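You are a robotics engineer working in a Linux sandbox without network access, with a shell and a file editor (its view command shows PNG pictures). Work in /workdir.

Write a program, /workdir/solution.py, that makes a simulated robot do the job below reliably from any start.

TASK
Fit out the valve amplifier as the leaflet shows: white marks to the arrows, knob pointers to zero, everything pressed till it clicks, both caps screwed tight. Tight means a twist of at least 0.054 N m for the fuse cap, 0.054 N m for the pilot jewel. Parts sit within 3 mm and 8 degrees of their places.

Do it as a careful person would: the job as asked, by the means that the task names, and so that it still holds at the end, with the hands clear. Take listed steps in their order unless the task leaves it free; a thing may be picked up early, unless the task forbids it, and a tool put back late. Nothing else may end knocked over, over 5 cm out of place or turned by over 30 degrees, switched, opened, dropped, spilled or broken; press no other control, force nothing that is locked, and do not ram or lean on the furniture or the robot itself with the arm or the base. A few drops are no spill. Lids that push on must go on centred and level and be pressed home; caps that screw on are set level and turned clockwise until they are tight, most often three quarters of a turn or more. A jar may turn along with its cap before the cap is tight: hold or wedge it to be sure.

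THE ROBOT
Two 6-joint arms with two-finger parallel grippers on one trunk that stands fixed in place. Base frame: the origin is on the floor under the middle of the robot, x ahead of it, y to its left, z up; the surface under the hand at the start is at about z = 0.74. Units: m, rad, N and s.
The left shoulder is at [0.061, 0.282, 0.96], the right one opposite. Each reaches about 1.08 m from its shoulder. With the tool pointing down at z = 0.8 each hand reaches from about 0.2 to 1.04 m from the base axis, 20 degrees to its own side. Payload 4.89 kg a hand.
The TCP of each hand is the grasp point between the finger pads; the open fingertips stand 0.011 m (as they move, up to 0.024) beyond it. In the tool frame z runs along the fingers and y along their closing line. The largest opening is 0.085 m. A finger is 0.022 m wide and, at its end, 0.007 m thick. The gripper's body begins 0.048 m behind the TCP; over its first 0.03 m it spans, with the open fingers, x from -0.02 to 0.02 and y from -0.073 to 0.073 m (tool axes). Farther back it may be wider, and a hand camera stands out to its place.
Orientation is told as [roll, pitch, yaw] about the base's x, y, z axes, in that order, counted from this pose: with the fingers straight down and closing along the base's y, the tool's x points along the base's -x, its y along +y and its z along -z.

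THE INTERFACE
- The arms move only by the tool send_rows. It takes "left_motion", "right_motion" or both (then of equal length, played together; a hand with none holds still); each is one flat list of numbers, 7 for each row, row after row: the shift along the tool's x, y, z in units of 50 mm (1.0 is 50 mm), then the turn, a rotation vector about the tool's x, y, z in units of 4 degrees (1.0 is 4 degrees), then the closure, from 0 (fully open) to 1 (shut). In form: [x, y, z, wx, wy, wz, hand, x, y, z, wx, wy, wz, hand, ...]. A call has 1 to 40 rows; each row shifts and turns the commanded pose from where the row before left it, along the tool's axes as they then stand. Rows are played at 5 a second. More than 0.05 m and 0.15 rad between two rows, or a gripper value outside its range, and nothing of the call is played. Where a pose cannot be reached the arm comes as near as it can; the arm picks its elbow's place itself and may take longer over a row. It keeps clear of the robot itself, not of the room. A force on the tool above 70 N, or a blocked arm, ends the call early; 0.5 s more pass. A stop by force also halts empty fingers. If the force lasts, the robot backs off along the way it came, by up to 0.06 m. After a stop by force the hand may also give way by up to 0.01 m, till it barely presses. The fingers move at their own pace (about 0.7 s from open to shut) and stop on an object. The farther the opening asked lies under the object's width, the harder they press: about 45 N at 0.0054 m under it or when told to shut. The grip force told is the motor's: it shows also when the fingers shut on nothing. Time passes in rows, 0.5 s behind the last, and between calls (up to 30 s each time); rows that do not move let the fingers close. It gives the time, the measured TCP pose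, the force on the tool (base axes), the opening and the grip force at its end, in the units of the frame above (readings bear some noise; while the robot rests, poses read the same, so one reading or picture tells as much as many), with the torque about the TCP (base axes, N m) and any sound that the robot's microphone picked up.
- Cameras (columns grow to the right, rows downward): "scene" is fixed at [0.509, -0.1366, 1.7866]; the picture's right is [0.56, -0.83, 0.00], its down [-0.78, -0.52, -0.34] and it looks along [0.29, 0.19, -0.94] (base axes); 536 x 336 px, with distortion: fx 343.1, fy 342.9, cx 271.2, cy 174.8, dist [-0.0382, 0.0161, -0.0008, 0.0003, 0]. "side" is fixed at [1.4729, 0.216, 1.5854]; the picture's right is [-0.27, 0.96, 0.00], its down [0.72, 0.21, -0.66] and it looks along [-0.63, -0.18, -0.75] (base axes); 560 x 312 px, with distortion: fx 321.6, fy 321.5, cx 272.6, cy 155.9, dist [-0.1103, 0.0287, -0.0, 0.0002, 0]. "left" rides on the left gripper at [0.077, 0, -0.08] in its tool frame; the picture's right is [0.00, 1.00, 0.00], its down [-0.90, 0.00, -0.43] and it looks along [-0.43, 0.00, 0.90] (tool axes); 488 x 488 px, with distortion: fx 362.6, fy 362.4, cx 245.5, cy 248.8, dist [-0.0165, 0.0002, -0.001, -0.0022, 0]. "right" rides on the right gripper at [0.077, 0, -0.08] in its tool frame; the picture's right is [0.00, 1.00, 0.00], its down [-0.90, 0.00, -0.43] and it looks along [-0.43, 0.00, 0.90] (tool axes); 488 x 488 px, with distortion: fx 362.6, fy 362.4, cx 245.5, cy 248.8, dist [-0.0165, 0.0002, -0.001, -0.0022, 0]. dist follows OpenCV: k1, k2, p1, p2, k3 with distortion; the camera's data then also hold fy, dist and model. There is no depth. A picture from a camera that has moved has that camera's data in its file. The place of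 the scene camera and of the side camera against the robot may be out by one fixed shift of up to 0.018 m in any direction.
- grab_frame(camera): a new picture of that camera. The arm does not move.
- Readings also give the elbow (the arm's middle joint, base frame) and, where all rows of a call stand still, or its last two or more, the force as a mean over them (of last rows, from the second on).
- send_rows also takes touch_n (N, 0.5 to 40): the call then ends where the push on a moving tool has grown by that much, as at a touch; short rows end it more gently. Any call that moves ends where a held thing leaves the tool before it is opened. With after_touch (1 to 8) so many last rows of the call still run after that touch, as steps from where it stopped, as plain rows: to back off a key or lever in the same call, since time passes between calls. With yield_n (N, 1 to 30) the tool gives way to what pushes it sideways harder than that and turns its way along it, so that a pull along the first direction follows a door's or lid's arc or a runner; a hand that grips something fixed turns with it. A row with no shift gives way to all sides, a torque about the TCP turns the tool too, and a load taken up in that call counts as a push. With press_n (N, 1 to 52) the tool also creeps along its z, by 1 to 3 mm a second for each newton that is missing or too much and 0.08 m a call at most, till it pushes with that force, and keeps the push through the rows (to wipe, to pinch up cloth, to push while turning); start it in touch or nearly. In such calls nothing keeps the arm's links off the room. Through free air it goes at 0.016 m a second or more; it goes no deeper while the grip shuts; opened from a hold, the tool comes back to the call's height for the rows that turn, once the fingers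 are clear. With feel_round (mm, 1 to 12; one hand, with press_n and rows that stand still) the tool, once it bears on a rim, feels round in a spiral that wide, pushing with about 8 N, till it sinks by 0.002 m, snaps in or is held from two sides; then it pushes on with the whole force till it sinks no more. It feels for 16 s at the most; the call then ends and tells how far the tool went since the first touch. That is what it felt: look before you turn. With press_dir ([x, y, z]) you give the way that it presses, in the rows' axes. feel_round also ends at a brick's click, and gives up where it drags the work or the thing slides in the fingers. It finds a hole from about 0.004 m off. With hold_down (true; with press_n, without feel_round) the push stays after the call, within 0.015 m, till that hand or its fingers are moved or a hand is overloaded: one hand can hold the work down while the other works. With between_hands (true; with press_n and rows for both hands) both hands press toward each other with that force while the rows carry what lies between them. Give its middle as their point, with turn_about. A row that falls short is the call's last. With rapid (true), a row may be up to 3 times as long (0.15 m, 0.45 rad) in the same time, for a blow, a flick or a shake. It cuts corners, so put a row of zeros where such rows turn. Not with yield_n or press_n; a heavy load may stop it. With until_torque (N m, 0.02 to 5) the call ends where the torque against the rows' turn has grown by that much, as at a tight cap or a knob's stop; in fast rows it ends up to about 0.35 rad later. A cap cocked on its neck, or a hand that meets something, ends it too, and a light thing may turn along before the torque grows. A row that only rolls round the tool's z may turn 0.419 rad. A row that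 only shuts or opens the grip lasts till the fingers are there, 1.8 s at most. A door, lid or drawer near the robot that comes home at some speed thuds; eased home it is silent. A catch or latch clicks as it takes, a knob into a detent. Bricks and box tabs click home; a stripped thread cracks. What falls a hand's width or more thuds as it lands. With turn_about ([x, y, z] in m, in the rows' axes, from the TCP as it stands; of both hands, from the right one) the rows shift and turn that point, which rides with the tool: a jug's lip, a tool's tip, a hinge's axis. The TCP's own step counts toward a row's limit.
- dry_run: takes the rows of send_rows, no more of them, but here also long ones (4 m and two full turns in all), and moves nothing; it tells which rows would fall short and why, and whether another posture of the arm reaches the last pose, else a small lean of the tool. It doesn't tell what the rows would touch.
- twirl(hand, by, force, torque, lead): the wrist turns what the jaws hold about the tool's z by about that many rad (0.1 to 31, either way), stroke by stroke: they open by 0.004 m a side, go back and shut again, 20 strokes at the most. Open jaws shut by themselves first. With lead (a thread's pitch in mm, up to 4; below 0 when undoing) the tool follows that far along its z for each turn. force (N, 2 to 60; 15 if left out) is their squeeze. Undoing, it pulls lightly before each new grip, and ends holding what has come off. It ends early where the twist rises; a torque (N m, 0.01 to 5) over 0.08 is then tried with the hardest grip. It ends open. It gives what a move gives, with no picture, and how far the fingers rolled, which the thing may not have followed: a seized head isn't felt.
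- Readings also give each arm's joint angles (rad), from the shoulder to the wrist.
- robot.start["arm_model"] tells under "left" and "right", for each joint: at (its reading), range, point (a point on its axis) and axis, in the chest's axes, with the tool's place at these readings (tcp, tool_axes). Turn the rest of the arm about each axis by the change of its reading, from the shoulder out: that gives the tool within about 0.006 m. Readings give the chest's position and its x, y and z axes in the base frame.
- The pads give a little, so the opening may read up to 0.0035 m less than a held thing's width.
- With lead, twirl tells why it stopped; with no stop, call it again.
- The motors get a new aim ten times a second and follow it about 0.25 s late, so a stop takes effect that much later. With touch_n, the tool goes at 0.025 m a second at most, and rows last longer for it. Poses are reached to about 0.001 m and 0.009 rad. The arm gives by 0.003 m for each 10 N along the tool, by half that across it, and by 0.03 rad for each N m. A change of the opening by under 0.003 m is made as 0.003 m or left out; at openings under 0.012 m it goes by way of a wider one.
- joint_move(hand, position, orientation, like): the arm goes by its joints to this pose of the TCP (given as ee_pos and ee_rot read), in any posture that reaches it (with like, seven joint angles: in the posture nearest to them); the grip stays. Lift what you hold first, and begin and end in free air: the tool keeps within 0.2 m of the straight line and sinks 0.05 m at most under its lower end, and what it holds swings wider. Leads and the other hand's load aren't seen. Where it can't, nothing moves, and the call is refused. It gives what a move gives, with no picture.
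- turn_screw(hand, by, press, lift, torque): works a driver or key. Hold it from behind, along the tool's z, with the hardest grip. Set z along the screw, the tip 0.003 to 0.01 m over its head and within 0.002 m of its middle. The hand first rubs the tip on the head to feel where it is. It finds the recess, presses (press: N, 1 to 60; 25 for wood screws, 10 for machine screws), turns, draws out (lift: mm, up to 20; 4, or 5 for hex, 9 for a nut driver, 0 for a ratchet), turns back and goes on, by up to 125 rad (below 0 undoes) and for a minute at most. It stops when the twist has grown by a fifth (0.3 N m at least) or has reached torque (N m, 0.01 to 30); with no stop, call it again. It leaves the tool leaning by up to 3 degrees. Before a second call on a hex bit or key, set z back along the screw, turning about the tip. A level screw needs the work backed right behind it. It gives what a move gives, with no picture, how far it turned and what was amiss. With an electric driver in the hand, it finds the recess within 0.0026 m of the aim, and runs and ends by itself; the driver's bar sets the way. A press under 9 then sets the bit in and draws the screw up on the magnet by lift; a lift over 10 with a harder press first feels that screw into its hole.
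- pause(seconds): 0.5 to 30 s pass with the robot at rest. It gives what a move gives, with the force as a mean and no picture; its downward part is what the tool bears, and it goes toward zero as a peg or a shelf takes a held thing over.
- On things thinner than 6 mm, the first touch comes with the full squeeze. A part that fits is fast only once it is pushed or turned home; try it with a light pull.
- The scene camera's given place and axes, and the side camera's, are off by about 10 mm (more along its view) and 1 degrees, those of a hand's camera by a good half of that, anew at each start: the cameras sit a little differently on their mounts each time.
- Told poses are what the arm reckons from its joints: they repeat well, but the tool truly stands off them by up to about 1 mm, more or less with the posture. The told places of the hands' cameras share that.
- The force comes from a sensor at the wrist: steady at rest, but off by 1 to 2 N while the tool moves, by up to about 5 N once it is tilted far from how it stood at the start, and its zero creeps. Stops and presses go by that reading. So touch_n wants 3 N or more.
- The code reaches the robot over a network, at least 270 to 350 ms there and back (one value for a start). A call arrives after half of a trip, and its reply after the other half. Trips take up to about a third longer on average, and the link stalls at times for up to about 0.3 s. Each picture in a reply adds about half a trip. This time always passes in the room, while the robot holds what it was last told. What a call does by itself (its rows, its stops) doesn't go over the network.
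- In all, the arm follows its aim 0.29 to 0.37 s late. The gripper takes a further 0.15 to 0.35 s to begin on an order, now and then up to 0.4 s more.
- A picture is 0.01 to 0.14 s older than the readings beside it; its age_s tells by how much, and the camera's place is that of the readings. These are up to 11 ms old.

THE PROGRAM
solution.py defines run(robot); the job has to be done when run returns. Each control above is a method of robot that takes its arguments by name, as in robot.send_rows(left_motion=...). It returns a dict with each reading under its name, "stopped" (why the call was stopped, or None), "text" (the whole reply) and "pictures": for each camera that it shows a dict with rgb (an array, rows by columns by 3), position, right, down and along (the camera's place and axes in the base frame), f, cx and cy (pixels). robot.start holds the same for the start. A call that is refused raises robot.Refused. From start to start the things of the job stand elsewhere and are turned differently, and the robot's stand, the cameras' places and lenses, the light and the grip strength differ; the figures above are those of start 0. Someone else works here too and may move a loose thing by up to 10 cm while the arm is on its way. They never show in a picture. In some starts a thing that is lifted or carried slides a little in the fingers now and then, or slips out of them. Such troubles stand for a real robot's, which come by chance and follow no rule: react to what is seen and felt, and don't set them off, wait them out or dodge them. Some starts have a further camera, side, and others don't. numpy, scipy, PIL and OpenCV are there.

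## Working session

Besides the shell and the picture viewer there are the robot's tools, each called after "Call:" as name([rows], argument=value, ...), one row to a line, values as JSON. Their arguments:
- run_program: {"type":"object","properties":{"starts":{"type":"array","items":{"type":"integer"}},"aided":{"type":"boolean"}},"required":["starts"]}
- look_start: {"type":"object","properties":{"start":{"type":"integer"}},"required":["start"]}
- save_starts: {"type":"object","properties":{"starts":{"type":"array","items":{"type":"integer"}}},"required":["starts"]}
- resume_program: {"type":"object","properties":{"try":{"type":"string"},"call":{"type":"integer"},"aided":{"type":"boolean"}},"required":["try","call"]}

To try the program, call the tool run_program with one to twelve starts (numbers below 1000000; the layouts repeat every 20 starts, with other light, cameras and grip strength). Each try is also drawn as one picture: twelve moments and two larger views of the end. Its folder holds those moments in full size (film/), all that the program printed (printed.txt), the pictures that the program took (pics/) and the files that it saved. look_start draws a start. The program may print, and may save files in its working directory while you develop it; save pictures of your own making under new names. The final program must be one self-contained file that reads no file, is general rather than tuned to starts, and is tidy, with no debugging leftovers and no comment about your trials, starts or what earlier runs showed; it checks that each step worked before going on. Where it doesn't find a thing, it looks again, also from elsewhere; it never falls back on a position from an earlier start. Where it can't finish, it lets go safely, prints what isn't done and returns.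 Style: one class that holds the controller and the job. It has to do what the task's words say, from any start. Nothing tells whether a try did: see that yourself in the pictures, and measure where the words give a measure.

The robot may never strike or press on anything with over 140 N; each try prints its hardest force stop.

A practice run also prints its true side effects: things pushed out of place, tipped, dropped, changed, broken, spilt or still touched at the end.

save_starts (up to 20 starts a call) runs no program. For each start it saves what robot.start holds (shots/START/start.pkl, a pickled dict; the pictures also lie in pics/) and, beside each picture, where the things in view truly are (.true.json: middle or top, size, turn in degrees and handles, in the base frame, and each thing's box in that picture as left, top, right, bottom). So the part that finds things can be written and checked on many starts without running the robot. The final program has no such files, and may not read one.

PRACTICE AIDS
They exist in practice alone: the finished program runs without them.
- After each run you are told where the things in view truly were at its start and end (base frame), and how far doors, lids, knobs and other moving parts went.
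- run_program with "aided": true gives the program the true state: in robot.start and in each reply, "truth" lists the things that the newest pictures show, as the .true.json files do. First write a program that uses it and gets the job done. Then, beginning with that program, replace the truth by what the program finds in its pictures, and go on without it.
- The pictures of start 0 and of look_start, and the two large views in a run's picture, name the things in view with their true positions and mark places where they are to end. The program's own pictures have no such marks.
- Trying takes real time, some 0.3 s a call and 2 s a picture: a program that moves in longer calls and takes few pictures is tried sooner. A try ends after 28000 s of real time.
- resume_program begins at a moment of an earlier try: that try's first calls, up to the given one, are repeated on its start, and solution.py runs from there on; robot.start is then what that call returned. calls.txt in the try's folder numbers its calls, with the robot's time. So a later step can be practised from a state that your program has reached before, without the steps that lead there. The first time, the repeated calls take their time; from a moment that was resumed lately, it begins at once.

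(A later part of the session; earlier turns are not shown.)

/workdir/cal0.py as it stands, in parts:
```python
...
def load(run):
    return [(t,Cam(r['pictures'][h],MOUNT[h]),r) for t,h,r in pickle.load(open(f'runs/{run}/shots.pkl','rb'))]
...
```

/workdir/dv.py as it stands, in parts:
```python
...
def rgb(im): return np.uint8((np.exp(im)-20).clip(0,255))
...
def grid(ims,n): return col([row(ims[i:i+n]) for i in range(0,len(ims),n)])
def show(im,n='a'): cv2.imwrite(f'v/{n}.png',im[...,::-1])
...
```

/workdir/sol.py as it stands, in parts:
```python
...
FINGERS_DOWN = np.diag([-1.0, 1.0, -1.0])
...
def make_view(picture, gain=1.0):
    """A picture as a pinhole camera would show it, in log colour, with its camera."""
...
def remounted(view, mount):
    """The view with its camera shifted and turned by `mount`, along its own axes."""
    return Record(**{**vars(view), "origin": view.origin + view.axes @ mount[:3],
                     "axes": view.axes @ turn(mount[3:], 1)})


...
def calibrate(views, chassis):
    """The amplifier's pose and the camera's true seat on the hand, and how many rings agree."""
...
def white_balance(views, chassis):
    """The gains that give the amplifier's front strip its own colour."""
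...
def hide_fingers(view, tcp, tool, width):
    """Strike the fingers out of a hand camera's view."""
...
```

```bash
cd /workdir && cat src/e_main.py
```

```text
class Fitter:
    """Works one hand at a time. A step that goes wrong raises RuntimeError and is tried afresh."""

    def __init__(self, robot):
        self.robot = robot
        self.reply = robot.start
        self.arms = robot.start["arm_model"]
        self.chest = 1000 * np.array(robot.start["chest position"]), np.array(robot.start["chest axes"])
        self.hand = None
        self.aim = None
        self.opening = FULL_OPENING
        self.clicked = False
        self.sight = {}       # for each hand: the amplifier's pose, the camera's seat and its colour gains
        self.loose, self.fitted, self.racks = [], [], []
        self.held = None      # the part in the hand, in the tool frame
        self.home = None      # the same part where it was taken from

    # ------------------------------------------------------------ readings and plain moves

    def reading(self, name):
        return np.array(self.reply[f"{self.hand}_{name}"])

    def pose(self):
        axes = Rotation.from_euler("xyz", self.reading("ee_rot")).as_matrix() @ FINGERS_DOWN
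        return 1000 * self.reading("ee_pos"), axes

    def width(self):
        return 1000 * float(self.reading("width"))

    def note(self, reply):
        """Take in the robot's reply."""
        self.reply = reply
        heard = [line for line in reply["text"].splitlines() if line.startswith("heard")]
        self.clicked |= any(sound in line for line in heard for sound in ("snap", "click"))
        if self.held and self.width() < self.held.width - 3.5:
            lost = moved(self.in_hand(), level=None)
            self.held = None
            self.aim = self.pose()
            raise RuntimeError(f"the {lost.kind} slipped out of the fingers")

    def play(self, rows, **options):
        closure = float(np.clip(1 - self.opening / FULL_OPENING, 0, 1))
        motion = [float(value) for row in rows for value in (*row, closure)]
        self.note(self.robot.send_rows(**{f"{self.hand}_motion": motion}, **options))
        return self.reply["stopped"]

    def slide(self, position, axes=None, pace=45.0, turn_pace=8.0, **options):
        """Move in a straight line; tells why the robot stopped short, if it did."""
        start, start_axes = self.aim
        axes = start_axes if axes is None else axes
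        spin = Rotation.from_matrix(start_axes.T @ axes).as_rotvec(degrees=True)
        count = int(max(np.linalg.norm(position - start) / pace, np.linalg.norm(spin) / turn_pace)) + 1
        rows = [np.r_[(position - start) / count @ start_axes @ turn(spin, k / count) / 50, spin / count / 4]
                for k in range(count)]
        self.aim = position, axes
        for first in range(0, count, 40):
            stopped = self.play(rows[first:first + 40], **options)
            if stopped or "out of reach" in self.reply["text"]:
                self.aim = self.pose()
                return stopped or "out of reach"
        return None

    def move(self, position, axes=None, **options):
        """Move through free air, and make up for what the commanded pose has drifted."""
        axes = self.aim[1] if axes is None else axes
        for _ in range(2):
            stopped = self.slide(position, axes, **options)
            if stopped:
                raise RuntimeError(f"the {self.hand} hand was stopped: {stopped}")
            got, got_axes = self.pose()
            if np.linalg.norm(got - position) < 1.0 and Rotation.from_matrix(got_axes.T @ axes).magnitude() < 0.01:
                return
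            self.aim = got, got_axes

    def rise(self, height):
        self.move(self.aim[0] + height * UP, pace=15)

    def set_opening(self, opening):
        self.opening = opening
        self.play([np.zeros(6)])

    def press(self, force, rows=8, **options):
        """Push straight down, whatever the tool's lean."""
        down = [float(value) for value in -UP @ self.aim[1]]
        self.play([np.zeros(6)] * rows, press_n=force, press_dir=down, **options)
        self.aim = self.pose()

    # ------------------------------------------------------------ finding the way

    @property
    def chassis(self):
        return self.sight[self.hand].chassis

    @property
    def board(self):
        return self.chassis[2] - PANEL_HEIGHT

    def reaches(self, position, axes, hand=None):
        origin, chest = self.chest
        return joint_angles(self.arms[hand or self.hand], chest @ (position - origin), chest @ axes) is not None

    def gap(self, balls, without=None):
        """The least room between these balls (in the last two axes) and all that stands on the table."""
        x, y, z = np.moveaxis((balls[..., None, :3] - self.chassis[:3]) @ turn(UP, self.chassis[3]), -1, 0)
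        boxes = [(-999, 999, -999, 999, -PANEL_HEIGHT), (*CHASSIS, 0), *self.racks]
        boxes += [(*box, TRANSFORMER_TOP) for box in TRANSFORMERS]
        boxes += [(a - r, a + r, b - r, b + r, 15) for r, places in ((14, SOCKETS), (4, SHAFTS), (9, (FUSE_HOLDER, PILOT)))
                  for a, b in places]
        x0, x1, y0, y1, top = np.array(boxes).T
        room = outside(np.maximum(x0 - x, x - x1), np.maximum(y0 - y, y - y1), z - top).min(-1)
        for part in self.loose + self.fitted:
            if part is not without:
                _, high, radius = extent(part.kind)
                dome = radius - max(r for height, r, _ in PROFILES[part.kind] if height >= high - 1)
                offset = balls[..., :3] - part.foot
                along = offset @ part.axis
                across = np.linalg.norm(offset - along[..., None] * part.axis, axis=-1)
                room = np.minimum(room, outside(across - radius + dome, np.maximum(-along, along - high) + dome) - dome)
        return (room - balls[..., 3]).min(-1)

    def balls(self, position, axes, width=None):
        """The hand at this pose as balls: with this opening, or else as it is now, with what it holds."""
        balls = hand_balls(width or max(self.width(), self.opening))
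        if self.held and not width:
            balls = np.vstack([balls, part_balls(self.held)])
        return np.column_stack([position + balls[:, :3] @ axes.T, balls[:, 3]])

    def travel(self, goal, goal_axes):
        """Go there by the shortest way that is in reach and keeps clear: straight, or up, across and down."""
        start, start_axes = self.aim
        ways = [[start, start, goal, goal]]
        for height in max(start[2], goal[2]) + np.arange(0, 200, 15):
            for limit in (max(start[0], goal[0]) - back for back in (0, 40, 80, 130)):
                ways.append([start, *(np.array([min(end[0], limit), end[1], height]) for end in (start, goal)), goal])
        spin = Rotation.from_matrix(start_axes.T @ goal_axes).as_rotvec(degrees=True)
        ends = [(end, self.gap(self.balls(end, axes))) for end, axes in ((start, start_axes), (goal, goal_axes))]
        best = None
        for way in sorted(ways, key=lambda way: np.linalg.norm(np.diff(way, axis=0), axis=1).sum()):
            poses = [(way[leg] + share * (way[leg + 1] - way[leg]), start_axes @ turn(spin, np.clip(leg + share - 1, 0, 1)))
                     for leg in range(3)
                     for share in np.linspace(0, 1, 2 + int(np.linalg.norm(way[leg + 1] - way[leg]) / 15
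                                                            + (leg == 1) * np.linalg.norm(spin) / 10))]
            places = np.array([position for position, _ in poses])
            wanted = np.min([room - 1 + 0.2 * np.linalg.norm(places - end, axis=1) for end, room in ends], 0)
            lack = (np.minimum(wanted, 14) - self.gap(np.array([self.balls(*pose) for pose in poses]))).max()
            if (not best or lack < best[0] - 2) and self.reaches(way[1], start_axes) and self.reaches(way[2], goal_axes):
                best = lack, way
                if lack <= 0:
                    break
        if not best or best[0] > 10:
            raise RuntimeError(f"the {self.hand} hand has no clear way to {goal.round()}")
        for corner, axes in zip(best[1][1:], (start_axes, goal_axes, goal_axes)):
            if np.linalg.norm(corner - self.aim[0]) > 0.1 or not np.allclose(axes, self.aim[1], atol=0.002):
                self.move(corner, axes)

    def within_reach(self, position, yaw):
        """That pose with the fingers down if the hand reaches it, else one further back and leant forward."""
        for back in range(0, 400, 15):
            pose = position - (back, 0, 0), tool_axes(yaw, min(back / 3, 30))
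            if self.reaches(*pose):
                return pose
        raise RuntimeError(f"the {self.hand} hand cannot get near {position.round()}")

    def park(self):
        rest = np.array([600, 400 * HANDS[self.hand], TABLE + 280]), tool_axes()
        self.opening = FULL_OPENING if self.hand not in self.sight else self.opening
        (self.travel if self.hand in self.sight else self.move)(*rest)

    def use(self, hand):
        if hand != self.hand:
            if self.hand:
                self.park()
            self.hand = hand
            self.aim, self.opening = self.pose(), self.width()

    # ------------------------------------------------------------ looking

    def look(self):
        picture = self.robot.grab_frame(camera=self.hand)["pictures"][self.hand]
        sight = self.sight.get(self.hand)
        view = remounted(make_view(picture, sight.gain), sight.mount) if sight else make_view(picture)
        hide_fingers(view, *self.pose(), self.width())
        return view

    def rough_chassis(self):
        """Guesses at the amplifier's pose: from the fixed cameras, then from the hand's, high over the table."""
        level, yaws = TABLE + 58, np.arange(-90, 91, 6.0)
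        for camera in ("scene", "side"):
            if camera in self.robot.start["pictures"]:
                view = make_view(self.robot.grab_frame(camera=camera)["pictures"][camera])
                yield match_chassis(view, (780, 0, level), 260, yaws)[1]
        for y in (0, 150, -150):
            self.move(*self.within_reach(np.array([740, y, TABLE + 350]), 0))
            yield match_chassis(self.look(), (800, y, level), 160, yaws)[1]

    def find_amplifier(self):
        """Find the amplifier, and from its sockets and dials how this hand's camera sits."""
        side = HANDS[self.hand]
        for rough in self.rough_chassis():
            self.move(*self.within_reach(on_panel(rough, (-70, 20 * side, 230)), 0))
            views = [self.look()]
            score, chassis = match_chassis(views[0], rough[:3], 70, rough[3] + np.arange(-8, 9, 2.0))
            if score < 0.35:
                continue
            for x, y, yaw, lean in ((-20, 30, 100, 0), (-20, 120, 0, 0), (-20, 30, -100, 0), (-40, -50, 0, 15), (-95, 30, 0, 32)):
                pose = on_panel(chassis, (x, y * side, 122 - lean * 0.7)), tool_axes(yaw * side, lean)
                if self.reaches(*pose):
                    self.move(*pose)
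                    views.append(self.look())
            chassis, mount, agreeing = calibrate(views, chassis)
            if agreeing >= 6 * max(len(views), 4):
                gain = white_balance([remounted(view, mount) for view in views], chassis)
                self.sight[self.hand] = Record(chassis=chassis, mount=mount, gain=gain)
                return
        raise RuntimeError("the amplifier was not found")

    def survey(self, x, y, kinds):
        """Look over the table round (x, y) and note where parts of these kinds stand."""
        views = []
        self.opening = FULL_OPENING if self.gap(self.balls(*self.aim, FULL_OPENING)) > 10 else self.opening
        for dx, dy, yaw in ((-90, 0, 0), (-10, 30, -30), (-10, -30, 30), (50, 0, 0)):
            self.travel(*self.within_reach(np.array([x + dx, y + dy, self.board + 205]), yaw))
            if self.opening < FULL_OPENING:
                self.set_opening(FULL_OPENING)
            views.append(self.look())
        reach = np.array([210, 140])
        self.loose = [part for part in self.loose
                      if part.kind not in kinds or (abs(part.foot[:2] - (x, y)) > reach).any()]
        found = []
        for kind in kinds:
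            way = HANDLING[kind]
            guess = Record(kind=kind, foot=np.array([x, y, self.board + way.level]), axis=UP, sunk=way.sunk, mark=None)
            found += search_part([guess], views, reach, 3 + sum(step[0] == kind for step in STEPS))
        for part in sorted(found, key=lambda part: -part.score):
            if part.score > 0.1 and self.gap(np.array([(*(part.foot + 20 * UP), 0)])) > 0.7 * extent(part.kind)[2]:
                self.loose.append(self.with_mark(part, views))

    def with_mark(self, part, views):
        angle = read_mark(part, views) if part.kind in MARKS else None
        return moved(part, mark=None if angle is None else heading(angle))

    def note_racks(self):
        for part in self.loose:
            way = HANDLING[part.kind]
            if way.level or way.sunk:
                x, y, _ = (part.foot - self.chassis[:3]) @ turn(UP, self.chassis[3])
                half = extent(part.kind)[2] + 8
                self.racks.append((x - half, x + half, y - 35, y + 35, way.level + way.sunk - PANEL_HEIGHT))

    def find(self, seat):
        """A loose part for this seat: of those that are still wanted, the nearest."""
        wanted = sum(step[0] == seat.kind for step in STEPS) - sum(part.kind == seat.kind for part in self.fitted)
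        areas = [(-30, 320), (-30, -320), (-150, 100), (-150, -100), (-30, 520), (-30, -520)]
        areas = [on_panel(self.chassis, (*area, 0)) for area in areas]
        if self.home and self.home.kind == seat.kind:
            areas = [self.home.foot] + sorted(areas, key=lambda area: np.linalg.norm(area - self.home.foot))
        while not any(part.kind == seat.kind for part in self.loose):
            if not areas:
                raise RuntimeError(f"no {seat.kind} was found")
            area = areas.pop(0)
            self.use(self.hand_for(area))
            self.survey(*area[:2], [seat.kind])
        parts = sorted((part for part in self.loose if part.kind == seat.kind), key=lambda part: -part.score)
        return min(parts[:wanted], key=lambda part: np.linalg.norm(part.foot - seat.foot))

    def hand_for(self, place):
        return "left" if place[1] > self.chassis[1] else "right"

    # ------------------------------------------------------------ taking a part

    def in_hand(self):
        position, axes = self.pose()
        return carried(self.held, axes, position)

    def holding_at(self, place):
        """The tool's pose that has the held part standing like `place`, its mark included."""
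        position, axes = self.pose()
        part = self.in_hand()
        rotation = righting(part.axis)
        if part.mark is not None and place.mark is not None:
            rotation = turn(UP, bearing(place.mark) - bearing(rotation @ part.mark)) @ rotation
        else:
            rotation = turn(UP, place.yaw - bearing(-rotation @ axes[:, 0])) @ rotation
        return place.foot + rotation @ (position - part.foot), rotation @ axes

    def plan_grip(self, part, place):
        """The tool's axes for taking a standing part so that it can be set like `place`; None if there are none."""
        way = HANDLING[part.kind]
        marked = part.mark is not None and place.mark is not None
        change = wrap(bearing(place.mark) - bearing(part.mark)) if marked else 0
        options = []
        for lean in way.lean + np.array([0, 5, 10, 20]):
            for yaw in np.arange(-90, 91, 10) - change:
                end_yaw = yaw + change if marked else 0
                ends = [(part.foot + way.grip * UP, tool_axes(yaw, lean)),
                        (place.foot + way.grip * UP, tool_axes(end_yaw, lean))]
                room = min(self.gap(self.balls(*ends[0], way.width + 14), part),
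                           self.gap(self.balls(*ends[1], way.width + 8), part) + 3)
                if room > 0 and abs(end_yaw) <= 50:
                    options.append((2 * lean + abs(end_yaw) + 0.3 * abs(yaw) + 15 * max(2.5 - room, 0), ends))
        for _, ends in sorted(options, key=lambda option: option[0]):
            if all(self.reaches(position + lift * UP, axes) for position, axes in ends for lift in (0, 55)):
                return ends[0][1]
        return None

    def check(self, part, views, slack):
        """The standing part as these views show it."""
        fit = self.with_mark(fit_part(part, views, np.diag([slack, slack, 0.3])), views)
        if fit.score < 0.08 or np.linalg.norm(fit.foot - part.foot) > 3 * slack:
            self.loose = [other for other in self.loose if other.kind != part.kind]
            raise RuntimeError(f"the {part.kind} is no longer where it was")
        vars(part).update(foot=fit.foot, mark=part.mark if fit.mark is None else fit.mark)

    def take(self, part, axes):
        """Grip a standing part, with a look from above it and one with the fingers round it."""
        way = HANDLING[part.kind]
        self.home = part
        above = max(extent(part.kind)[1] + 32, way.grip + 35)
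        self.travel(part.foot + above * UP, axes)
        self.set_opening(way.width + 14)
        views = [self.look()]
        self.check(part, views, 2.5)
        self.move(part.foot + above * UP)
        if self.slide(part.foot + way.grip * UP, pace=10, touch_n=6):
            self.loose = [other for other in self.loose if other.kind != part.kind]
            raise RuntimeError(f"the fingers met something on their way to the {part.kind}")
        self.check(moved(part), [self.look()], 1.5)
        self.grip(part, way.width)

    def grip(self, part, width):
        self.set_opening(0)
        self.loose = [other for other in self.loose if other is not part]
        if abs(self.width() - width) > 3:
            raise RuntimeError(f"the fingers did not close on the {part.kind}")
        position, axes = self.pose()
        self.held = moved(carried(part, axes.T, -position @ axes), sunk=-99, width=self.width())
        self.held.foot[1] = 0

    def inspect(self, slack=2.0):
        """See how the part sits in the fingers, as it may have slid."""
        position, axes = self.pose()
        view = self.look()
        part = self.in_hand()
        fit = self.with_mark(fit_part(part, [view], (axes * (slack, 0.5, slack / 2)).T, 0.75 * slack), [view])
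        if fit.score > 0.05:
            fit.mark = part.mark if fit.mark is None else fit.mark
            self.held = carried(fit, axes.T, -position @ axes)

    def release(self):
        """Take the push off, open the fingers and draw them up over the part."""
        self.press(1, rows=4)
        part, width, self.held = self.in_hand(), self.held.width, None
        self.set_opening(width + 8)
        self.rise(max(part.foot[2] + extent(part.kind)[1] + 32 - self.aim[0][2], 30))
        return part

    # ------------------------------------------------------------ fitting a part

    def hover(self, place):
        """Bring the held part just over its place, looking until it hangs true."""
        low, _, radius = extent(self.held.kind)
        heights = np.arange(max(place.foot[2], self.board + place.sunk), place.foot[2] + 120)
        column = np.array([[(*place.foot[:2], height, 0)] for height in heights])
        top = heights[np.argmax(self.gap(column) > 6)]
        over = moved(place, foot=np.r_[place.foot[:2], top - low])
        self.travel(*self.holding_at(over))
        for _ in range(3):
            self.inspect()
            position, axes = self.holding_at(over)
            change = np.linalg.norm(position - self.aim[0]) + 30 * Rotation.from_matrix(axes.T @ self.aim[1]).magnitude()
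            self.move(position, axes)
            if change < 2.5:
                break

    def height_over(self, place):
        return self.in_hand().foot[2] - place.foot[2]

    def twist_from(self, place):
        part = self.in_hand()
        return 0 if part.mark is None or place.mark is None else wrap(bearing(part.mark) - bearing(place.mark))

    def lower(self, place):
        """Lower the held part until it touches."""
        self.slide(self.aim[0] - (self.height_over(place) + 3) * UP, pace=2.5, touch_n=3)

    def insert(self, seat):
        """Press the held part home: till it clicks or, the fuse, down to the holder's floor."""
        kind = self.held.kind
        for attempt in range(4):
            self.hover(seat)
            self.clicked = False
            self.lower(seat)
            self.press(HANDLING[kind].push, feel_round=3 + attempt // 2)
            for more in (0, 4, 7):
                if self.clicked or self.height_over(seat) > 6 or kind == "fuse" and self.height_over(seat) < 2:
                    break
                self.press(HANDLING[kind].push + more)
            if self.clicked or kind == "fuse" and self.height_over(seat) < 2:
                self.press(1, rows=4)
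                self.inspect(1.0)
                return
            self.press(1, rows=4)
            self.rise(15)
        raise RuntimeError(f"the {kind} would not go home")

    def screw_on(self, seat):
        """Set the held cap on its thread and turn it until it is tight."""
        kind, width = self.held.kind, self.held.width
        for attempt in range(4):
            self.hover(seat)
            self.lower(seat)
            self.press(HANDLING[kind].push, feel_round=2)
            if self.height_over(seat) < 4.5:
                break
            self.rise(15)
        else:
            raise RuntimeError(f"the {kind} would not sit on its thread")
        self.press(3, rows=4)
        self.held = None
        for _ in range(4):
            self.note(self.robot.twirl(hand=self.hand, by=8, force=15, torque=0.07, lead=1.5))
            self.aim, self.opening = self.pose(), self.width()
            if "twist" in self.reply["text"]:
                break
        self.move(self.aim[0], tool_axes(40))
        rest = self.reading("torque")[2]
        self.set_opening(0)
        for _ in range(4):
            self.slide(self.aim[0], turn(UP, -20) @ self.aim[1], turn_pace=1, until_torque=0.1)
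            if self.reading("torque")[2] - rest > 0.1:
                break
        self.set_opening(width + 8)
        self.rise(35)

    def fit(self, kind, place, height):
        """One step of the leaflet."""
        def seat():
            mark = heading(self.chassis[3] + (ZERO if "knob" in kind else ARROW)) if kind in MARKS else None
            return Record(kind=kind, foot=on_panel(self.chassis, (*place, height)), axis=UP, sunk=0, mark=mark, yaw=0)

        part = self.find(seat())
        self.use(self.hand_for(part.foot))
        axes = self.plan_grip(part, seat())
        if axes is None:
            raise RuntimeError(f"no grip on the {kind} would do")
        self.take(part, axes)
        self.rise(25)
        if kind in CAPS:
            self.screw_on(seat())
        else:
            self.insert(seat())
            self.release()
        self.fitted.append(seat())

    def let_go(self):
        """Put back what is held and draw the hand clear."""
        if self.held:
            self.hover(moved(self.home, yaw=0))
            self.lower(self.home)
            self.loose.append(moved(self.release(), sunk=self.home.sunk, foot=self.home.foot))
        else:
            self.rise(40)

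    def work(self):
        for hand in HANDS:
            self.use(hand)
        for hand in ("right", "left"):
            self.use(hand)
            self.find_amplifier()
            self.survey(*on_panel(self.chassis, (-30, 320 * HANDS[hand], 0))[:2], PROFILES)
        self.note_racks()
        for step in STEPS:
            for attempt in range(3):
                try:
                    self.fit(*step)
                    break
                except RuntimeError as setback:
                    print(setback)
                    self.let_go()
        self.park()


def run(robot):
    Fitter(robot).work()
```

```bash
cd /workdir && cat build.sh devtail.py dv.py fake.py; ls; ls runs | tail -30
```

```text
#!/bin/bash
cd /workdir; cat src/[a-z]_*.py > sol.py
case "$1" in
 dev) cat sol.py devtail.py $2 > solution.py;;
 final) cp sol.py solution.py;;
esac


# ======== development wrapper (not part of the final program)
import pickle as _pickle, time as _time, traceback as _tb, builtins as _bi
_LOG=open('log.txt','w')
def _log(*a): _bi.print(*a,file=_LOG); _LOG.flush()
def print(*a): _bi.print(*a); _log('PRINT',*a)
np.set_printoptions(precision=1,suppress=True,linewidth=250)
_REC=[]
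class _Proxy:
    def __init__(s,r): s._r=r; s.start=r.start; s.Refused=r.Refused; s.n=0
    def __getattr__(s,name):
        def call(**k):
            r=getattr(s._r,name)(**k); s.n+=1; _REC.append((name,k,r))
            h=_F.hand
            if name=='grab_frame': _log(f'  {s.n} look {k["camera"]}'); return r
            opt={a:b for a,b in k.items() if 'motion' not in a and a not in('press_dir','hand')}
            txt=[l.replace('; the commanded pose is now the measured one','')[:110] for l in r['text'].split('\n') if not l.startswith(('left_','right_','chest','clock','left joints','right joints'))]
            if h+'_ee_pos' in r: _log(f"  {s.n} t={r['clock']:.0f} {h[0]} {name[:5]}{len(k.get(h+'_motion',[]))//7} {opt or ''} p={np.array(r[h+'_ee_pos'])*1000} r={np.degrees(r[h+'_ee_rot'])} F={np.array(r[h+'_wrist_force'])} Tz={r[h+'_torque'][2]} w={r[h+'_width']*1000:.1f} {txt or ''}")
            return r
        return call
def _d(p):
    if isinstance(p,Record) and hasattr(p,'kind'): return f"<{p.kind} {p.foot} ax{p.axis*100} m{'-' if p.mark is None else round(float(bearing(p.mark)),1)} s{getattr(p,'score',0):.2f}>"
    return '' if isinstance(p,(list,dict)) else str(p).replace('\n','')
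def _true(p):
    T=[r['truth'] for n,k,r in _REC[-3:] if n=='grab_frame' and 'truth' in r]
    if not T: return ''
    lo,hi,_=extent(p.kind); c=p.foot+p.axis*(lo+hi)/2
    t=min(T[-1],key=lambda t:np.linalg.norm(np.array(t['centre'])*1000-c)+99*(p.kind.split()[-1][:4] not in t['name']),default=None)
    return f"TRUE {t['name']} d{np.array(t['centre'])*1000-c} mark {wrap(t['yaw']+(240 if 'knob' in p.kind else 270))} tilt {t['tilt']}" if t else ''
def _wrap(name):
    f=getattr(Fitter,name)
    def g(self,*a,**k):
        t=_time.process_time()
        if name not in('inspect','check','travel'): _log(name.upper(),*map(_d,a))
        r=f(self,*a,**k)
        if name=='inspect': p=self.in_hand(); _log('INSPECT',_d(p),'tool',self.held.foot,_true(p))
        if name=='check': _log('CHECK',_d(a[0]),_true(a[0]))
        if name=='survey': [_log('   loose',_d(p)) for p in self.loose]
        if name=='find_amplifier': _log('   ',self.chassis.round(2).tolist(),self.sight[self.hand].mount,self.sight[self.hand].gain)
        if _time.process_time()-t>3 and name!='fit': _log(f'   ({name} cpu {_time.process_time()-t:.0f})')
        return r
    setattr(Fitter,name,g)
for _n in ('fit','take','inspect','check','survey','find_amplifier','hover','release','let_go','travel','recover','set_down','turn_in_place','confirm','tighten','stand_up','search_fallen'):
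    if hasattr(Fitter,_n): _wrap(_n)
def run(robot):
    global _F
    _F=Fitter(_Proxy(robot))
    try: _F.work()
    except Exception: _log(_tb.format_exc()); _bi.print(_tb.format_exc()[-600:])
    finally:
        _log('cpu',_time.process_time())
        _pickle.dump((robot.start,_REC),open('rec.pkl','wb'))
from sol import *
import pickle,functools
np.set_printoptions(precision=2,suppress=True,linewidth=200)
M=pickle.load(open('mounts.pkl','rb'))
@functools.lru_cache(2)
def shots(run,s): return pickle.load(open(f'runs/{run}_start{s}/shots.pkl','rb'))
def view(run,s,i):
    t,h,r=shots(run,s)[i]; v=remounted(make_view(r['pictures'][h],M[s,h][2]),M[s,h][1]); v.tag=t; v.hand=h; v.truth=r.get('truth',[])
    st=r['state']; v.tcp=1000*np.array(st[h+'_ee_pos']); v.tool=Rotation.from_euler('xyz',st[h+'_ee_rot']).as_matrix()@FINGERS_DOWN; v.width=1000*st[h+'_width']
    if 'hide_fingers' in globals(): hide_fingers(v,v.tcp,v.tool,v.width)
    return v
def rgb(im): return np.uint8((np.exp(im)-20).clip(0,255))
def elev(v,foot,h0,h1,half,ppm=6,grid=5):
    foot=np.array(foot,float); d=unit((foot-v.origin)*[1,1,0]); side=np.array([d[1],-d[0],0])
    t=(np.arange(-half*ppm,half*ppm)+0.5)/ppm; zz=h1-(np.arange((h1-h0)*ppm)+0.5)/ppm
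    X=foot+t[None,:,None]*side+zz[:,None,None]*UP; im=rgb(sample(v.image,project(v,X))).copy()
    for z in range(int(np.ceil(h0/grid))*grid,h1+1,grid):
        y=int((h1-z)*ppm)
        if z%10==0: cv2.putText(im,str(z),(0,y+4),0,0.4,(255,0,255),1)
        for k in range(-(half//grid)*grid,half+1,grid): cv2.circle(im,(int((k+half)*ppm),y),1,(255,0,255) if k else (0,255,0),-1)
    return im
def row(ims):
    H=max(i.shape[0] for i in ims); return np.hstack([np.pad(i,((0,H-i.shape[0]),(0,0),(0,0))) for i in ims])
def col(ims):
    W=max(i.shape[1] for i in ims); return np.vstack([np.pad(i,((0,0),(0,W-i.shape[1]),(0,0))) for i in ims])
def grid(ims,n): return col([row(ims[i:i+n]) for i in range(0,len(ims),n)])
def show(im,n='a'): cv2.imwrite(f'v/{n}.png',im[...,::-1])
def crop(v,pts,size=240,marks=(),pad=8):
    uv=project(v,np.array(pts,float)).reshape(-1,2); c=(uv.min(0)+uv.max(0))/2; half=(uv.max(0)-uv.min(0)).max()/2+pad
    k=size/2/half; t=-(np.arange(size)+0.5-size/2)/k
    px=np.stack(np.broadcast_arrays(c[0]+t[None],c[1]+t[:,None]),-1)
    im=rgb(cv2.remap(v.image,np.float32(px),None,cv2.INTER_CUBIC)).copy()
    im[sample(v.free,px)<0.5]//=np.uint8([1,2,2])
    for m,colr in marks:
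        for p in np.reshape(m,(-1,2)):
            q=size/2-0.5-(p-c)*k; cv2.circle(im,tuple(np.int32(q*8)),8,colr,-1,cv2.LINE_AA,3)
    return im
TRUE=[('power valve',925,265,764.5),('power valve',925,335,764.5),('rectifier',925,405,764.5),('input transformer',840,335,764.5),('can',840,265,764.5),('can',840,405,764.5),
('preamp valve',925,-225,764.5),('preamp valve',925,-295,764.5),('preamp valve',925,-365,764.5),('shield',840,-225,748.5),('shield',840,-295,748.5),('shield',840,-365,748.5),
('bulb',758,265,748.5),('fuse',758,335,748.5),('jewel',690,300,748.5),('fuse cap',690,370,748.5),('red knob',760,-365,748.5),('cream knob',760,-225,748.5),('cream knob',690,-260,748.5),('black knob',760,-295,748.5)]
# kinematic stand-in with true positions, to catch coding errors in planning
from dv import *
import sol,time
st=pickle.load(open('shots/1/start.pkl','rb'))
class R:
    start=st
    def __init__(s): s.state=dict(st); s.n=0
    def send_rows(s,**k):
        h='left' if 'left_motion' in k else 'right'; rows=np.reshape(k[h+'_motion'],(-1,7)); s.n+=1
        p=1000*np.array(s.state[h+'_ee_pos']); A=Rotation.from_euler('xyz',s.state[h+'_ee_rot']).as_matrix()@FINGERS_DOWN
        for r in rows: p=p+A@r[:3]*50; A=A@turn(r[3:6],4)
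        w=85*(1-rows[-1,6]); w=w if w>1 else HANDLING[F.home.kind].width
        s.state={**s.state,h+'_ee_pos':p/1000,h+'_ee_rot':Rotation.from_matrix(A@FINGERS_DOWN).as_euler('xyz'),h+'_width':w/1000,'stopped':None,'text':'heard: snap twist'}
        if V and len(rows)>1 and 'press_n' not in k: print('     ',h[0],len(rows),p.round(),np.degrees(s.state[h+'_ee_rot']).round())
        return s.state
    def twirl(s,**k): return s.state
V=1
F=Fitter(R())
for h in HANDS: F.sight[h]=Record(chassis=np.array([837.3,20,797.7,0]))
F.use('right');F.use('left')
marks={0:195,1:181,2:195,3:174,4:169,5:158,6:175,7:157,8:157,16:175,17:158,18:135,19:150}
F.loose=[Record(kind=k,foot=np.array(f,float),axis=UP,sunk=HANDLING[k].sunk,mark=heading(float(marks[i])) if i in marks else None,score=1) for i,(k,*f) in enumerate(TRUE)]
F.note_racks()
F.look=lambda:None; F.check=lambda *a:None; F.inspect=lambda *a:None
if __name__=='__main__':
  for step in STEPS:
    t=time.time(); print(step); F.fit(*step); print('   %.1fs'%(time.time()-t))
  F.park(); print(F.robot.n)
ba.pkl
ba0.py
ba1.py
base.py
build.sh
cal0.py
devtail.py
dv.py
fake.py
geo.py
kin.py
lg.py
lg.sh
mm.py
mont.py
mounts.pkl
o1.txt
o2.txt
pics
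prof.pkl
rel.py
runs
shots
sol.py
solution.py
src
start0
starts_key.py
sv.py
t0.py
t1.py
t10.py
t11.py
t12.py
t2.py
t3.py
t4.py
t5.py
t6.py
t7.py
t8.py
t9.py
v
x1.py
x2.py
x3.py
x3_old.py
x4.py
x5.py
x6.py
x7.py
x8.py
011_start12
011_start2
011_start3
011_start4
011_start5
011_start6
011_start7
011_start8
011_start9
012_start0
012_start1
012_start10
012_start11
012_start2
012_start4
012_start6
012_start7
012_start8
013_start20
013_start21
013_start22
013_start23
013_start24
013_start25
013_start26
013_start27
013_start28
013_start29
013_start30
013_start31
```

```bash
cd /workdir && ls runs/013_start30 runs/013_start30/film; ls runs/013_start30/pics | wc -l; cat runs/013_start30/printed.txt; awk -v a="cream knob" -v n=1 '/^FIT/{if(index($0,a))c++; on=(c>=n)} on' runs/013_start30/log.txt | head -120
```

```text
runs/013_start30:
calls.txt
film
film.png
log.txt
pics
printed.txt
rec.pkl
solution.py

runs/013_start30/film:
00_0s.png
01_33s.png
02_79s.png
03_135s.png
04_189s.png
05_262s.png
06_363s.png
07_500s.png
08_685s.png
09_809s.png
10_973s.png
11_1129s.png
242
the cream knob slipped out of the fingers
the fingers met something on their way to the cream knob
the fingers met something on their way to the cream knob
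the fingers met something on their way to the cream knob
FIT cream knob (-68, -20) 2
TAKE <cream knob [ 760.6 -225.4  749. ] ax[  0.   0. 100.] m159.0 s0.25> [[-1.  -0.2  0. ] [-0.2  1.   0. ] [ 0.   0.  -1. ]]
  471 t=964 r send_7  p=[ 759.8 -224.8  860.9] r=[-0.1  0.3  8.9] F=[-0.5  0.   0. ] Tz=0.0 w=30.3 
  472 t=965 r send_1  p=[ 760.5 -225.5  861.2] r=[ 0.2 -0.1  8.9] F=[-0.5  0.  -0.1] Tz=0.0 w=30.3 
  473 t=967 r send_2  p=[ 760.4 -225.6  814.9] r=[ 0.2 -0.1  8.9] F=[-0.3 -0.6  0.1] Tz=0.01 w=30.3 
  474 t=969 r send_1  p=[ 760.4 -225.5  815.1] r=[ 0.2 -0.1  8.9] F=[-0.2 -0.1  0.3] Tz=0.02 w=35.4 
  475 look right
CHECK <cream knob [ 760.8 -225.   749. ] ax[  0.   0. 100.] m160.0 s0.25> TRUE input transformer d[76.2 95.  67.5] mark 151.0 tilt 0
  476 t=970 r send_1  p=[ 760.8 -224.9  815. ] r=[ 0.2 -0.1  8.9] F=[-0.3 -0.8 -0.1] Tz=0.02 w=35.4 
  477 t=973 r send_4 {'touch_n': 6} p=[ 761.1 -224.9  779.6] r=[ 0.2 -0.1  8.9] F=[ 0.  -0.5  0.2] Tz=-0.01 w=35.4 
  478 look right
CHECK <cream knob [ 761.  -225.3  749.1] ax[  0.   0. 100.] m159.6 s0.25> TRUE input transformer d[76.  95.3 67.4] mark 151.0 tilt 0
  479 t=975 r send_1  p=[ 761.2 -224.9  779.6] r=[ 0.2 -0.1  8.9] F=[-0.2 -0.6  0.1] Tz=-0.01 w=21.8 
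  480 t=976 r send_2  p=[ 761.1 -225.   804.4] r=[ 0.2 -0.1  8.9] F=[-0.4 -0.6 -0.3] Tz=-0.02 w=21.8 
HOVER <cream knob [769.6  -0.4 800. ] ax[  0.   0. 100.] m150.0 s0.00>
  481 t=978 r send_2  p=[ 760.7 -225.   865.3] r=[ 0.2 -0.1  8.9] F=[-0.2 -0.4 -0.5] Tz=-0.02 w=21.8 
  482 t=980 r send_5  p=[766.9 -66.3 865.8] r=[ 0.  -0.4  1.6] F=[ 0.1 -0.3 -0.2] Tz=0.0 w=0.0 ['stopped in row 4 (right hand): the held thing left the tool']
PRINT the cream knob slipped out of the fingers
LET_GO
  483 t=982 r send_3  p=[767.  -67.4 905.6] r=[ 0.1 -0.5  1.6] F=[ 0.1 -0.7 -0.6] Tz=-0.02 w=0.0 
  484 t=983 r send_1  p=[766.5 -66.7 905.4] r=[ 0.1 -0.5  1.6] F=[ 0.2 -0.9 -0.5] Tz=-0.02 w=0.0 
FIT cream knob (-68, -20) 2
TAKE <cream knob [ 689.8 -259.2  748.1] ax[  0.   0. 100.] m141.4 s0.26> [[-1.   0.1  0. ] [ 0.1  1.   0. ] [ 0.   0.  -1. ]]
  485 t=986 r send_6  p=[ 689.1 -259.6  813.7] r=[-0.2  0.  -8.7] F=[ 0.  -0.2  0.2] Tz=0.01 w=0.0 
  486 t=987 r send_1  p=[ 689.2 -259.5  813.9] r=[-0.1  0.  -8.6] F=[-0.1  0.   0. ] Tz=0.0 w=36.0 
  487 look right
CHECK <cream knob [ 691.  -260.3  748.1] ax[  0.   0. 100.] m138.7 s0.26> TRUE input transformer d[146.  130.3  68.4] mark 151.0 tilt 0
  488 t=989 r send_1  p=[ 691.2 -260.5  813.9] r=[-0.1  0.  -8.6] F=[-0.2 -0.2 -0.5] Tz=-0.01 w=36.0 
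  489 t=991 r send_4 {'touch_n': 6} p=[ 691.3 -260.6  779.1] r=[-0.1  0.  -8.6] F=[-0.4 -0.2  0.3] Tz=0.01 w=36.0 
  490 look right
CHECK <cream knob [ 691.6 -260.2  748.1] ax[  0.   0. 100.] m139.4 s0.26> TRUE input transformer d[145.4 130.2  68.4] mark 151.0 tilt 0
  491 t=993 r send_1  p=[ 691.3 -260.6  779.2] r=[-0.1  0.  -8.6] F=[-0.4 -0.4  0.2] Tz=0.01 w=21.8 
  492 t=995 r send_2  p=[ 690.9 -260.8  804.3] r=[-0.1  0.  -8.6] F=[-0.7 -0.5 -0.4] Tz=-0.01 w=21.8 
HOVER <cream knob [769.6  -0.4 800. ] ax[  0.   0. 100.] m150.0 s0.00>
  493 t=996 r send_2  p=[ 690.9 -260.5  866.8] r=[-0.1  0.  -8.6] F=[-0.2 -0.6 -0.8] Tz=0.0 w=21.8 
  494 t=999 r send_7  p=[770.1  -1.1 865.9] r=[-0.3  0.   2.7] F=[-0.4 -0.2 -0.4] Tz=-0.01 w=21.8 
  495 t=1002 r send_1  p=[770.1  -0.8 851.5] r=[-0.3  0.   2.7] F=[ 0.  -0.6  0. ] Tz=0.01 w=21.8 
  496 look right
INSPECT <cream knob [769.7  -0.9 820.5] ax[  0.7   1.3 100. ] m147.8 s0.08> tool [ 0.4  0.  31. ] TRUE red pointer knob d[ -0.8  60.8 -21. ] mark 151.0 tilt 0
  497 t=1003 r send_1  p=[769.9  -1.  851.2] r=[ 0.1 -0.3  4.8] F=[-0.2  0.  -0.1] Tz=-0.01 w=21.8 
  498 t=1006 r send_10 {'touch_n': 3} p=[769.9  -0.6 839.4] r=[ 0.1 -0.3  4.8] F=[-0.3 -0.5 -0.5] Tz=0.0 w=21.8 ['stopped in row 7 (right hand): the force on the tool changed by as much as was asked; the commanded pose now l']
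  499 t=1013 r send_8 {'press_n': 22, 'feel_round': 3} p=[769.8  -0.6 830.6] r=[ 0.2 -1.1  4.8] F=[1.3 0.6 0.9] Tz=-0.02 w=21.8 ['the right tool went since the first touch: [-0.0006, 0.0, -0.0011]', 'heard: snap', 'stopped in row 8 (right hand): it sank and bears again, or is held from two sides']
  500 t=1015 r send_4 {'press_n': 1} p=[769.8  -0.6 830.5] r=[ 0.3 -1.1  4.7] F=[ 0.4  0.6 -0.2] Tz=-0.08 w=21.8 
  501 look right
INSPECT <cream knob [770.3  -0.3 799.5] ax[ -1.2  -0.3 100. ] m149.6 s0.18> tool [ 0.1  0.1 31.1] TRUE red pointer knob d[-1.2 60.4  0. ] mark 151.0 tilt 0
RELEASE
  502 t=1017 r send_4 {'press_n': 1} p=[769.8  -0.6 830.5] r=[ 0.4 -1.2  4.8] F=[-0.5 -0.3  2.4] Tz=0.0 w=21.8 
  503 t=1019 r send_1  p=[769.5  -0.6 829.5] r=[ 0.4 -1.2  4.8] F=[-0.5  0.   0. ] Tz=-0.01 w=30.3 
  504 t=1020 r send_3  p=[769.8  -0.2 860.6] r=[ 0.4 -1.2  4.8] F=[-0.4  0.  -0.1] Tz=-0.03 w=30.3 
FIT cream knob (-68, -80) 2
SURVEY 691.0101783033912 -260.25626003244406 
  505 t=1023 r send_8  p=[ 600.1 -259.8  953.4] r=[ 0.2 -0.3  0. ] F=[-0.5 -0.4  0. ] Tz=-0.01 w=85.3 
  506 t=1024 r send_1  p=[ 601.5 -260.2  954.5] r=[-0.3  0.1  0. ] F=[-0.1 -0.3 -0.2] Tz=0.01 w=85.3 
  507 look right
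  508 t=1026 r send_4  p=[ 681.6 -230.1  953.7] r=[ -0.3   0.3 -29.9] F=[-0.3  0.  -0.1] Tz=-0.01 w=85.3 
  509 look right
  510 t=1029 r send_8  p=[ 682.1 -290.1  954.1] r=[ 0.   0.5 30.1] F=[-0.4  0.1 -0.2] Tz=-0.01 w=85.3 
  511 t=1030 r send_1  p=[ 680.7 -290.3  953.7] r=[-0.1 -0.3 30.1] F=[ 0.1 -0.1 -0.4] Tz=-0.02 w=85.3 
  512 look right
  513 t=1033 r send_4  p=[ 740.6 -259.9  953.9] r=[ 0.  -0.1 -0.2] F=[-0.3  0.   0.1] Tz=-0.02 w=85.3 
  514 look right
   loose <black knob [ 759.4 -295.3  750.7] ax[  0.   0. 100.] m144.3 s0.47>
   loose <cream knob [ 748.6 -184.6  748.9] ax[  0.   0. 100.] m- s0.24>
TAKE <cream knob [ 748.6 -184.6  748.9] ax[  0.   0. 100.] m- s0.24> [[-0.3 -0.9  0. ] [-0.9  0.3  0. ] [ 0.   0.  -1. ]]
  515 t=1037 r send_9  p=[ 748.4 -184.6  813.9] r=[ 0.  -0.1 69.8] F=[ 0.1 -0.4  0.1] Tz=-0.02 w=85.3 
  516 t=1039 r send_1  p=[ 748.3 -184.6  814.2] r=[-0.1 -0.1 69.7] F=[ 0.  -0.2  0.3] Tz=-0.02 w=35.4 
  517 look right
CHECK <cream knob [ 748.1 -183.   748.8] ax[  0.   0. 100.] m- s0.24> TRUE input transformer d[88.9 53.  67.7] mark 151.0 tilt 0
  518 t=1041 r send_1  p=[ 747.9 -183.3  814.5] r=[-0.1 -0.1 69.7] F=[-0.1 -0.2  0. ] Tz=-0.01 w=35.4 
  519 t=1043 r send_4 {'touch_n': 6} p=[ 747.9 -183.2  791.5] r=[ 0.1 -0.1 69.7] F=[ 0.  -0.1  1.2] Tz=0.0 w=35.4 ['stopped in row 4 (right hand): the force on the tool changed by as much as was asked; the commanded pose now l']
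PRINT the fingers met something on their way to the cream knob
LET_GO
  520 t=1045 r send_3  p=[ 747.7 -183.3  831.8] r=[-0.1 -0.1 69.7] F=[ 0.1 -0.1 -0.5] Tz=-0.01 w=35.4 
FIT cream knob (-68, -80) 2
SURVEY 748.0863394501625 -182.9978193859169 
  521 t=1048 r send_9  p=[ 657.6 -182.6  953.3] r=[ 0.2 -0.2  0. ] F=[ 0.6 -0.2 -0.3] Tz=-0.03 w=84.7 
  522 look right
  523 t=1050 r send_4  p=[ 738.1 -152.7  953.9] r=[  0.1  -0.2 -29.9] F=[-0.4 -0.6 -0.2] Tz=-0.01 w=84.7 
  524 look right
  525 t=1053 r send_8  p=[ 738.  -212.6  954. ] r=[-0.3 -0.1 30.2] F=[-0.6 -0.4  0. ] Tz=-0.02 w=84.7 
  526 look right
  527 t=1055 r send_4  p=[ 797.4 -181.9  953.8] r=[-0.3  0.   0.1] F=[-0.6 -0.4 -0.2] Tz=0.0 w=84.7 
  528 t=1056 r send_1  p=[ 798.9 -183.1  954.1] r=[ 0.2 -0.4  0.3] F=[-0.6 -0.6 -0.4] Tz=0.0 w=84.7 
  529 look right
   loose <black knob [ 759.4 -295.3  750.7] ax[  0.   0. 100.] m144.3 s0.47>
   loose <cream knob [ 747.6 -186.   750.2] ax[  0.   0. 100.] m- s0.30>
TAKE <cream knob [ 747.6 -186.   750.2] ax[  0.   0. 100.] m- s0.30> [[-0.3 -0.9  0. ] [-0.9  0.3  0. ] [ 0.   0.  -1. ]]
  530 t=1061 r send_9  p=[ 747.9 -186.3  815.5] r=[-0.1 -0.3 70.1] F=[ 0.  -0.7 -0.3] Tz=0.0 w=84.7 
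  531 t=1063 r send_1  p=[ 747.7 -186.   815.8] r=[-0.1 -0.3 70. ] F=[-0.4 -0.5 -0.2] Tz=-0.02 w=35.7 
  532 look right
CHECK <cream knob [ 748.  -183.8  750.1] ax[  0.   0. 100.] m- s0.30> TRUE input transformer d[89.  53.8 66.4] mark 151.0 tilt 0
  533 t=1065 r send_1  p=[ 748.2 -183.9  815.6] r=[-0.1 -0.3 70. ] F=[ 0.  -0.2 -0.2] Tz=-0.02 w=35.7 
  534 t=1067 r send_4 {'touch_n': 6} p=[ 748.2 -183.7  791.6] r=[ 0.  -0.3 70. ] F=[-0.3 -0.5  1.3] Tz=-0.01 w=36.0 ['stopped in row 4 (right hand): the force on the tool changed by as much as was asked; the commanded pose now l']
PRINT the fingers met something on their way to the cream knob
LET_GO
  535 t=1069 r send_3  p=[ 748.2 -183.7  832.1] r=[-0.1 -0.3 70. ] F=[-0.4 -0.4 -0.5] Tz=0.0 w=35.7 
FIT cream knob (-68, -80) 2
SURVEY 747.9807591834846 -183.80029406181944 
  536 t=1071 r send_9  p=[ 658.  -183.4  953. ] r=[ 0.1 -0.1 -0.1] F=[-0.2 -0.4 -0.4] Tz=-0.01 w=85.3 
  537 t=1072 r send_1  p=[ 658.1 -183.5  954.8] r=[0.1 0.  0. ] F=[-0.3 -0.4 -0.4] Tz=-0.01 w=85.3 
  538 look right
  539 t=1075 r send_4  p=[ 738.  -153.5  954.4] r=[ -0.1  -0.2 -29.8] F=[-0.6 -0.3 -0.8] Tz=0.0 w=85.3 
  540 look right
  541 t=1078 r send_8  p=[ 738.2 -213.8  954.4] r=[-0.2  0.1 30.2] F=[ 0.3 -0.2 -0.4] Tz=0.0 w=85.3 
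  542 look right
  543 t=1080 r send_4  p=[ 797.8 -182.9  954.3] r=[-0.1  0.1  0.2] F=[ 0.  -0.6 -0.2] Tz=-0.01 w=85.3 
  544 look right
   loose <black knob [ 759.4 -295.3  750.7] ax[  0.   0. 100.] m144.3 s0.47>
   loose <cream knob [ 748.3 -185.2  749.8] ax[  0.   0. 100.] m- s0.30>
TAKE <cream knob [ 748.3 -185.2  749.8] ax[  0.   0. 100.] m- s0.30> [[-0.3 -0.9  0. ] [-0.9  0.3  0. ] [ 0.   0.  -1. ]]
  545 t=1085 r send_9  p=[ 748.6 -186.   816.1] r=[-0.1  0.2 70. ] F=[ 0.4 -0.3 -0.3] Tz=-0.01 w=85.3 
  546 t=1086 r send_1  p=[ 748.3 -184.6  815.2] r=[-0.1  0.2 70. ] F=[-0.2 -0.3  0.3] Tz=-0.01 w=85.3 
  547 t=1088 r send_1  p=[ 748.2 -184.8  815.4] r=[-0.1  0.2 70. ] F=[ 0.  -0.4  0. ] Tz=-0.01 w=35.7 
  548 look right
CHECK <cream knob [ 747.8 -183.   749.7] ax[  0.   0. 100.] m- s0.30> TRUE input transformer d[89.2 53.  66.8] mark 151.0 tilt 0
  549 t=1090 r send_1  p=[ 747.4 -182.6  815.3] r=[-0.1  0.2 70. ] F=[-0.2 -0.4 -0.5] Tz=-0.01 w=35.7 
  550 t=1092 r send_4 {'touch_n': 6} p=[ 747.8 -182.6  804.4] r=[-0.1  0.2 70. ] F=[-0.7 -0.8 -0.5] Tz=0.02 w=35.7 ['stopped in row 3 (right hand): the force on the tool changed by as much as was asked; the commanded pose now l']
PRINT the fingers met something on their way to the cream knob
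LET_GO
  551 t=1093 r send_3  p=[ 747.9 -182.6  844.9] r=[-0.1  0.2 70. ] F=[-0.3 -0.2 -0.7] Tz=-0.01 w=35.7 
```

```bash
cd /workdir && cat > rv.py <<'E'
# views from rec.pkl of dev runs
from dv import *
@functools.lru_cache(1)
def rec(run,s): return pickle.load(open(f'runs/{run}_start{s}/rec.pkl','rb'))
def sights(run,s):
    import re
    out=[]
    for l in open(f'runs/{run}_start{s}/log.txt'):
        m=re.match(r'\s+\[([-\d\., ]+)\] \[([-\d\. ]+)\] \[([-\d\. ]+)\]',l)
        if m: out.append(Record(chassis=np.array(m[1].split(','),float),mount=np.array(m[2].split(),float),gain=np.array(m[3].split(),float)))
    return out
@functools.lru_cache(40)
def calib(run,s):
    import os
    f=f'runs/{run}_start{s}/sight.pkl'
    if os.path.exists(f): return pickle.load(open(f,'rb'))
    st,R=rec(run,s); out={}
    # numbers of the looks in FIND_AMPLIFIER
    cur=None; groups=[]
    for l in open(f'runs/{run}_start{s}/log.txt'):
        if l.startswith('FIND_AMP'): cur=[]; groups.append(cur)
        elif l.startswith(('SURVEY','FIT')): cur=None
        elif cur is not None and (' look left' in l or ' look right' in l): cur.append(int(l.split()[0]))
    for g,sg in zip(groups,sights(run,s)):
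        vs=[rview(run,s,n,raw=True) for n in g]; h=vs[0].hand
        ch,mount,_=calibrate(vs,sg.chassis)
        out[h]=Record(chassis=ch,mount=mount,gain=white_balance([remounted(v,mount) for v in vs],ch))
    pickle.dump(out,open(f,'wb')); return out
def rview(run,s,n,raw=False):
    st,R=rec(run,s); name,k,r=R[n-1]; h=k['camera']
    state=next(x[2] for x in R[:n][::-1]+[(0,0,st)] if h+'_ee_pos' in x[2])
    if raw: v=make_view(r['pictures'][h])
    else: sg=calib(run,s)[h]; v=remounted(make_view(r['pictures'][h],sg.gain),sg.mount)
    v.hand=h; v.truth=r.get('truth',[])
    v.tcp=1000*np.array(state[h+'_ee_pos']); v.tool=Rotation.from_euler('xyz',state[h+'_ee_rot']).as_matrix()@FINGERS_DOWN; v.width=1000*state[h+'_width']
    hide_fingers(v,v.tcp,v.tool,v.width); return v
E
./build.sh; python -c "
from rv import *
show(grid([rgb(rview('013',30,n).image)[::-1,::-1] for n in (507,509,514,517,532,548)],3))
"
```

```text
(no output)
```

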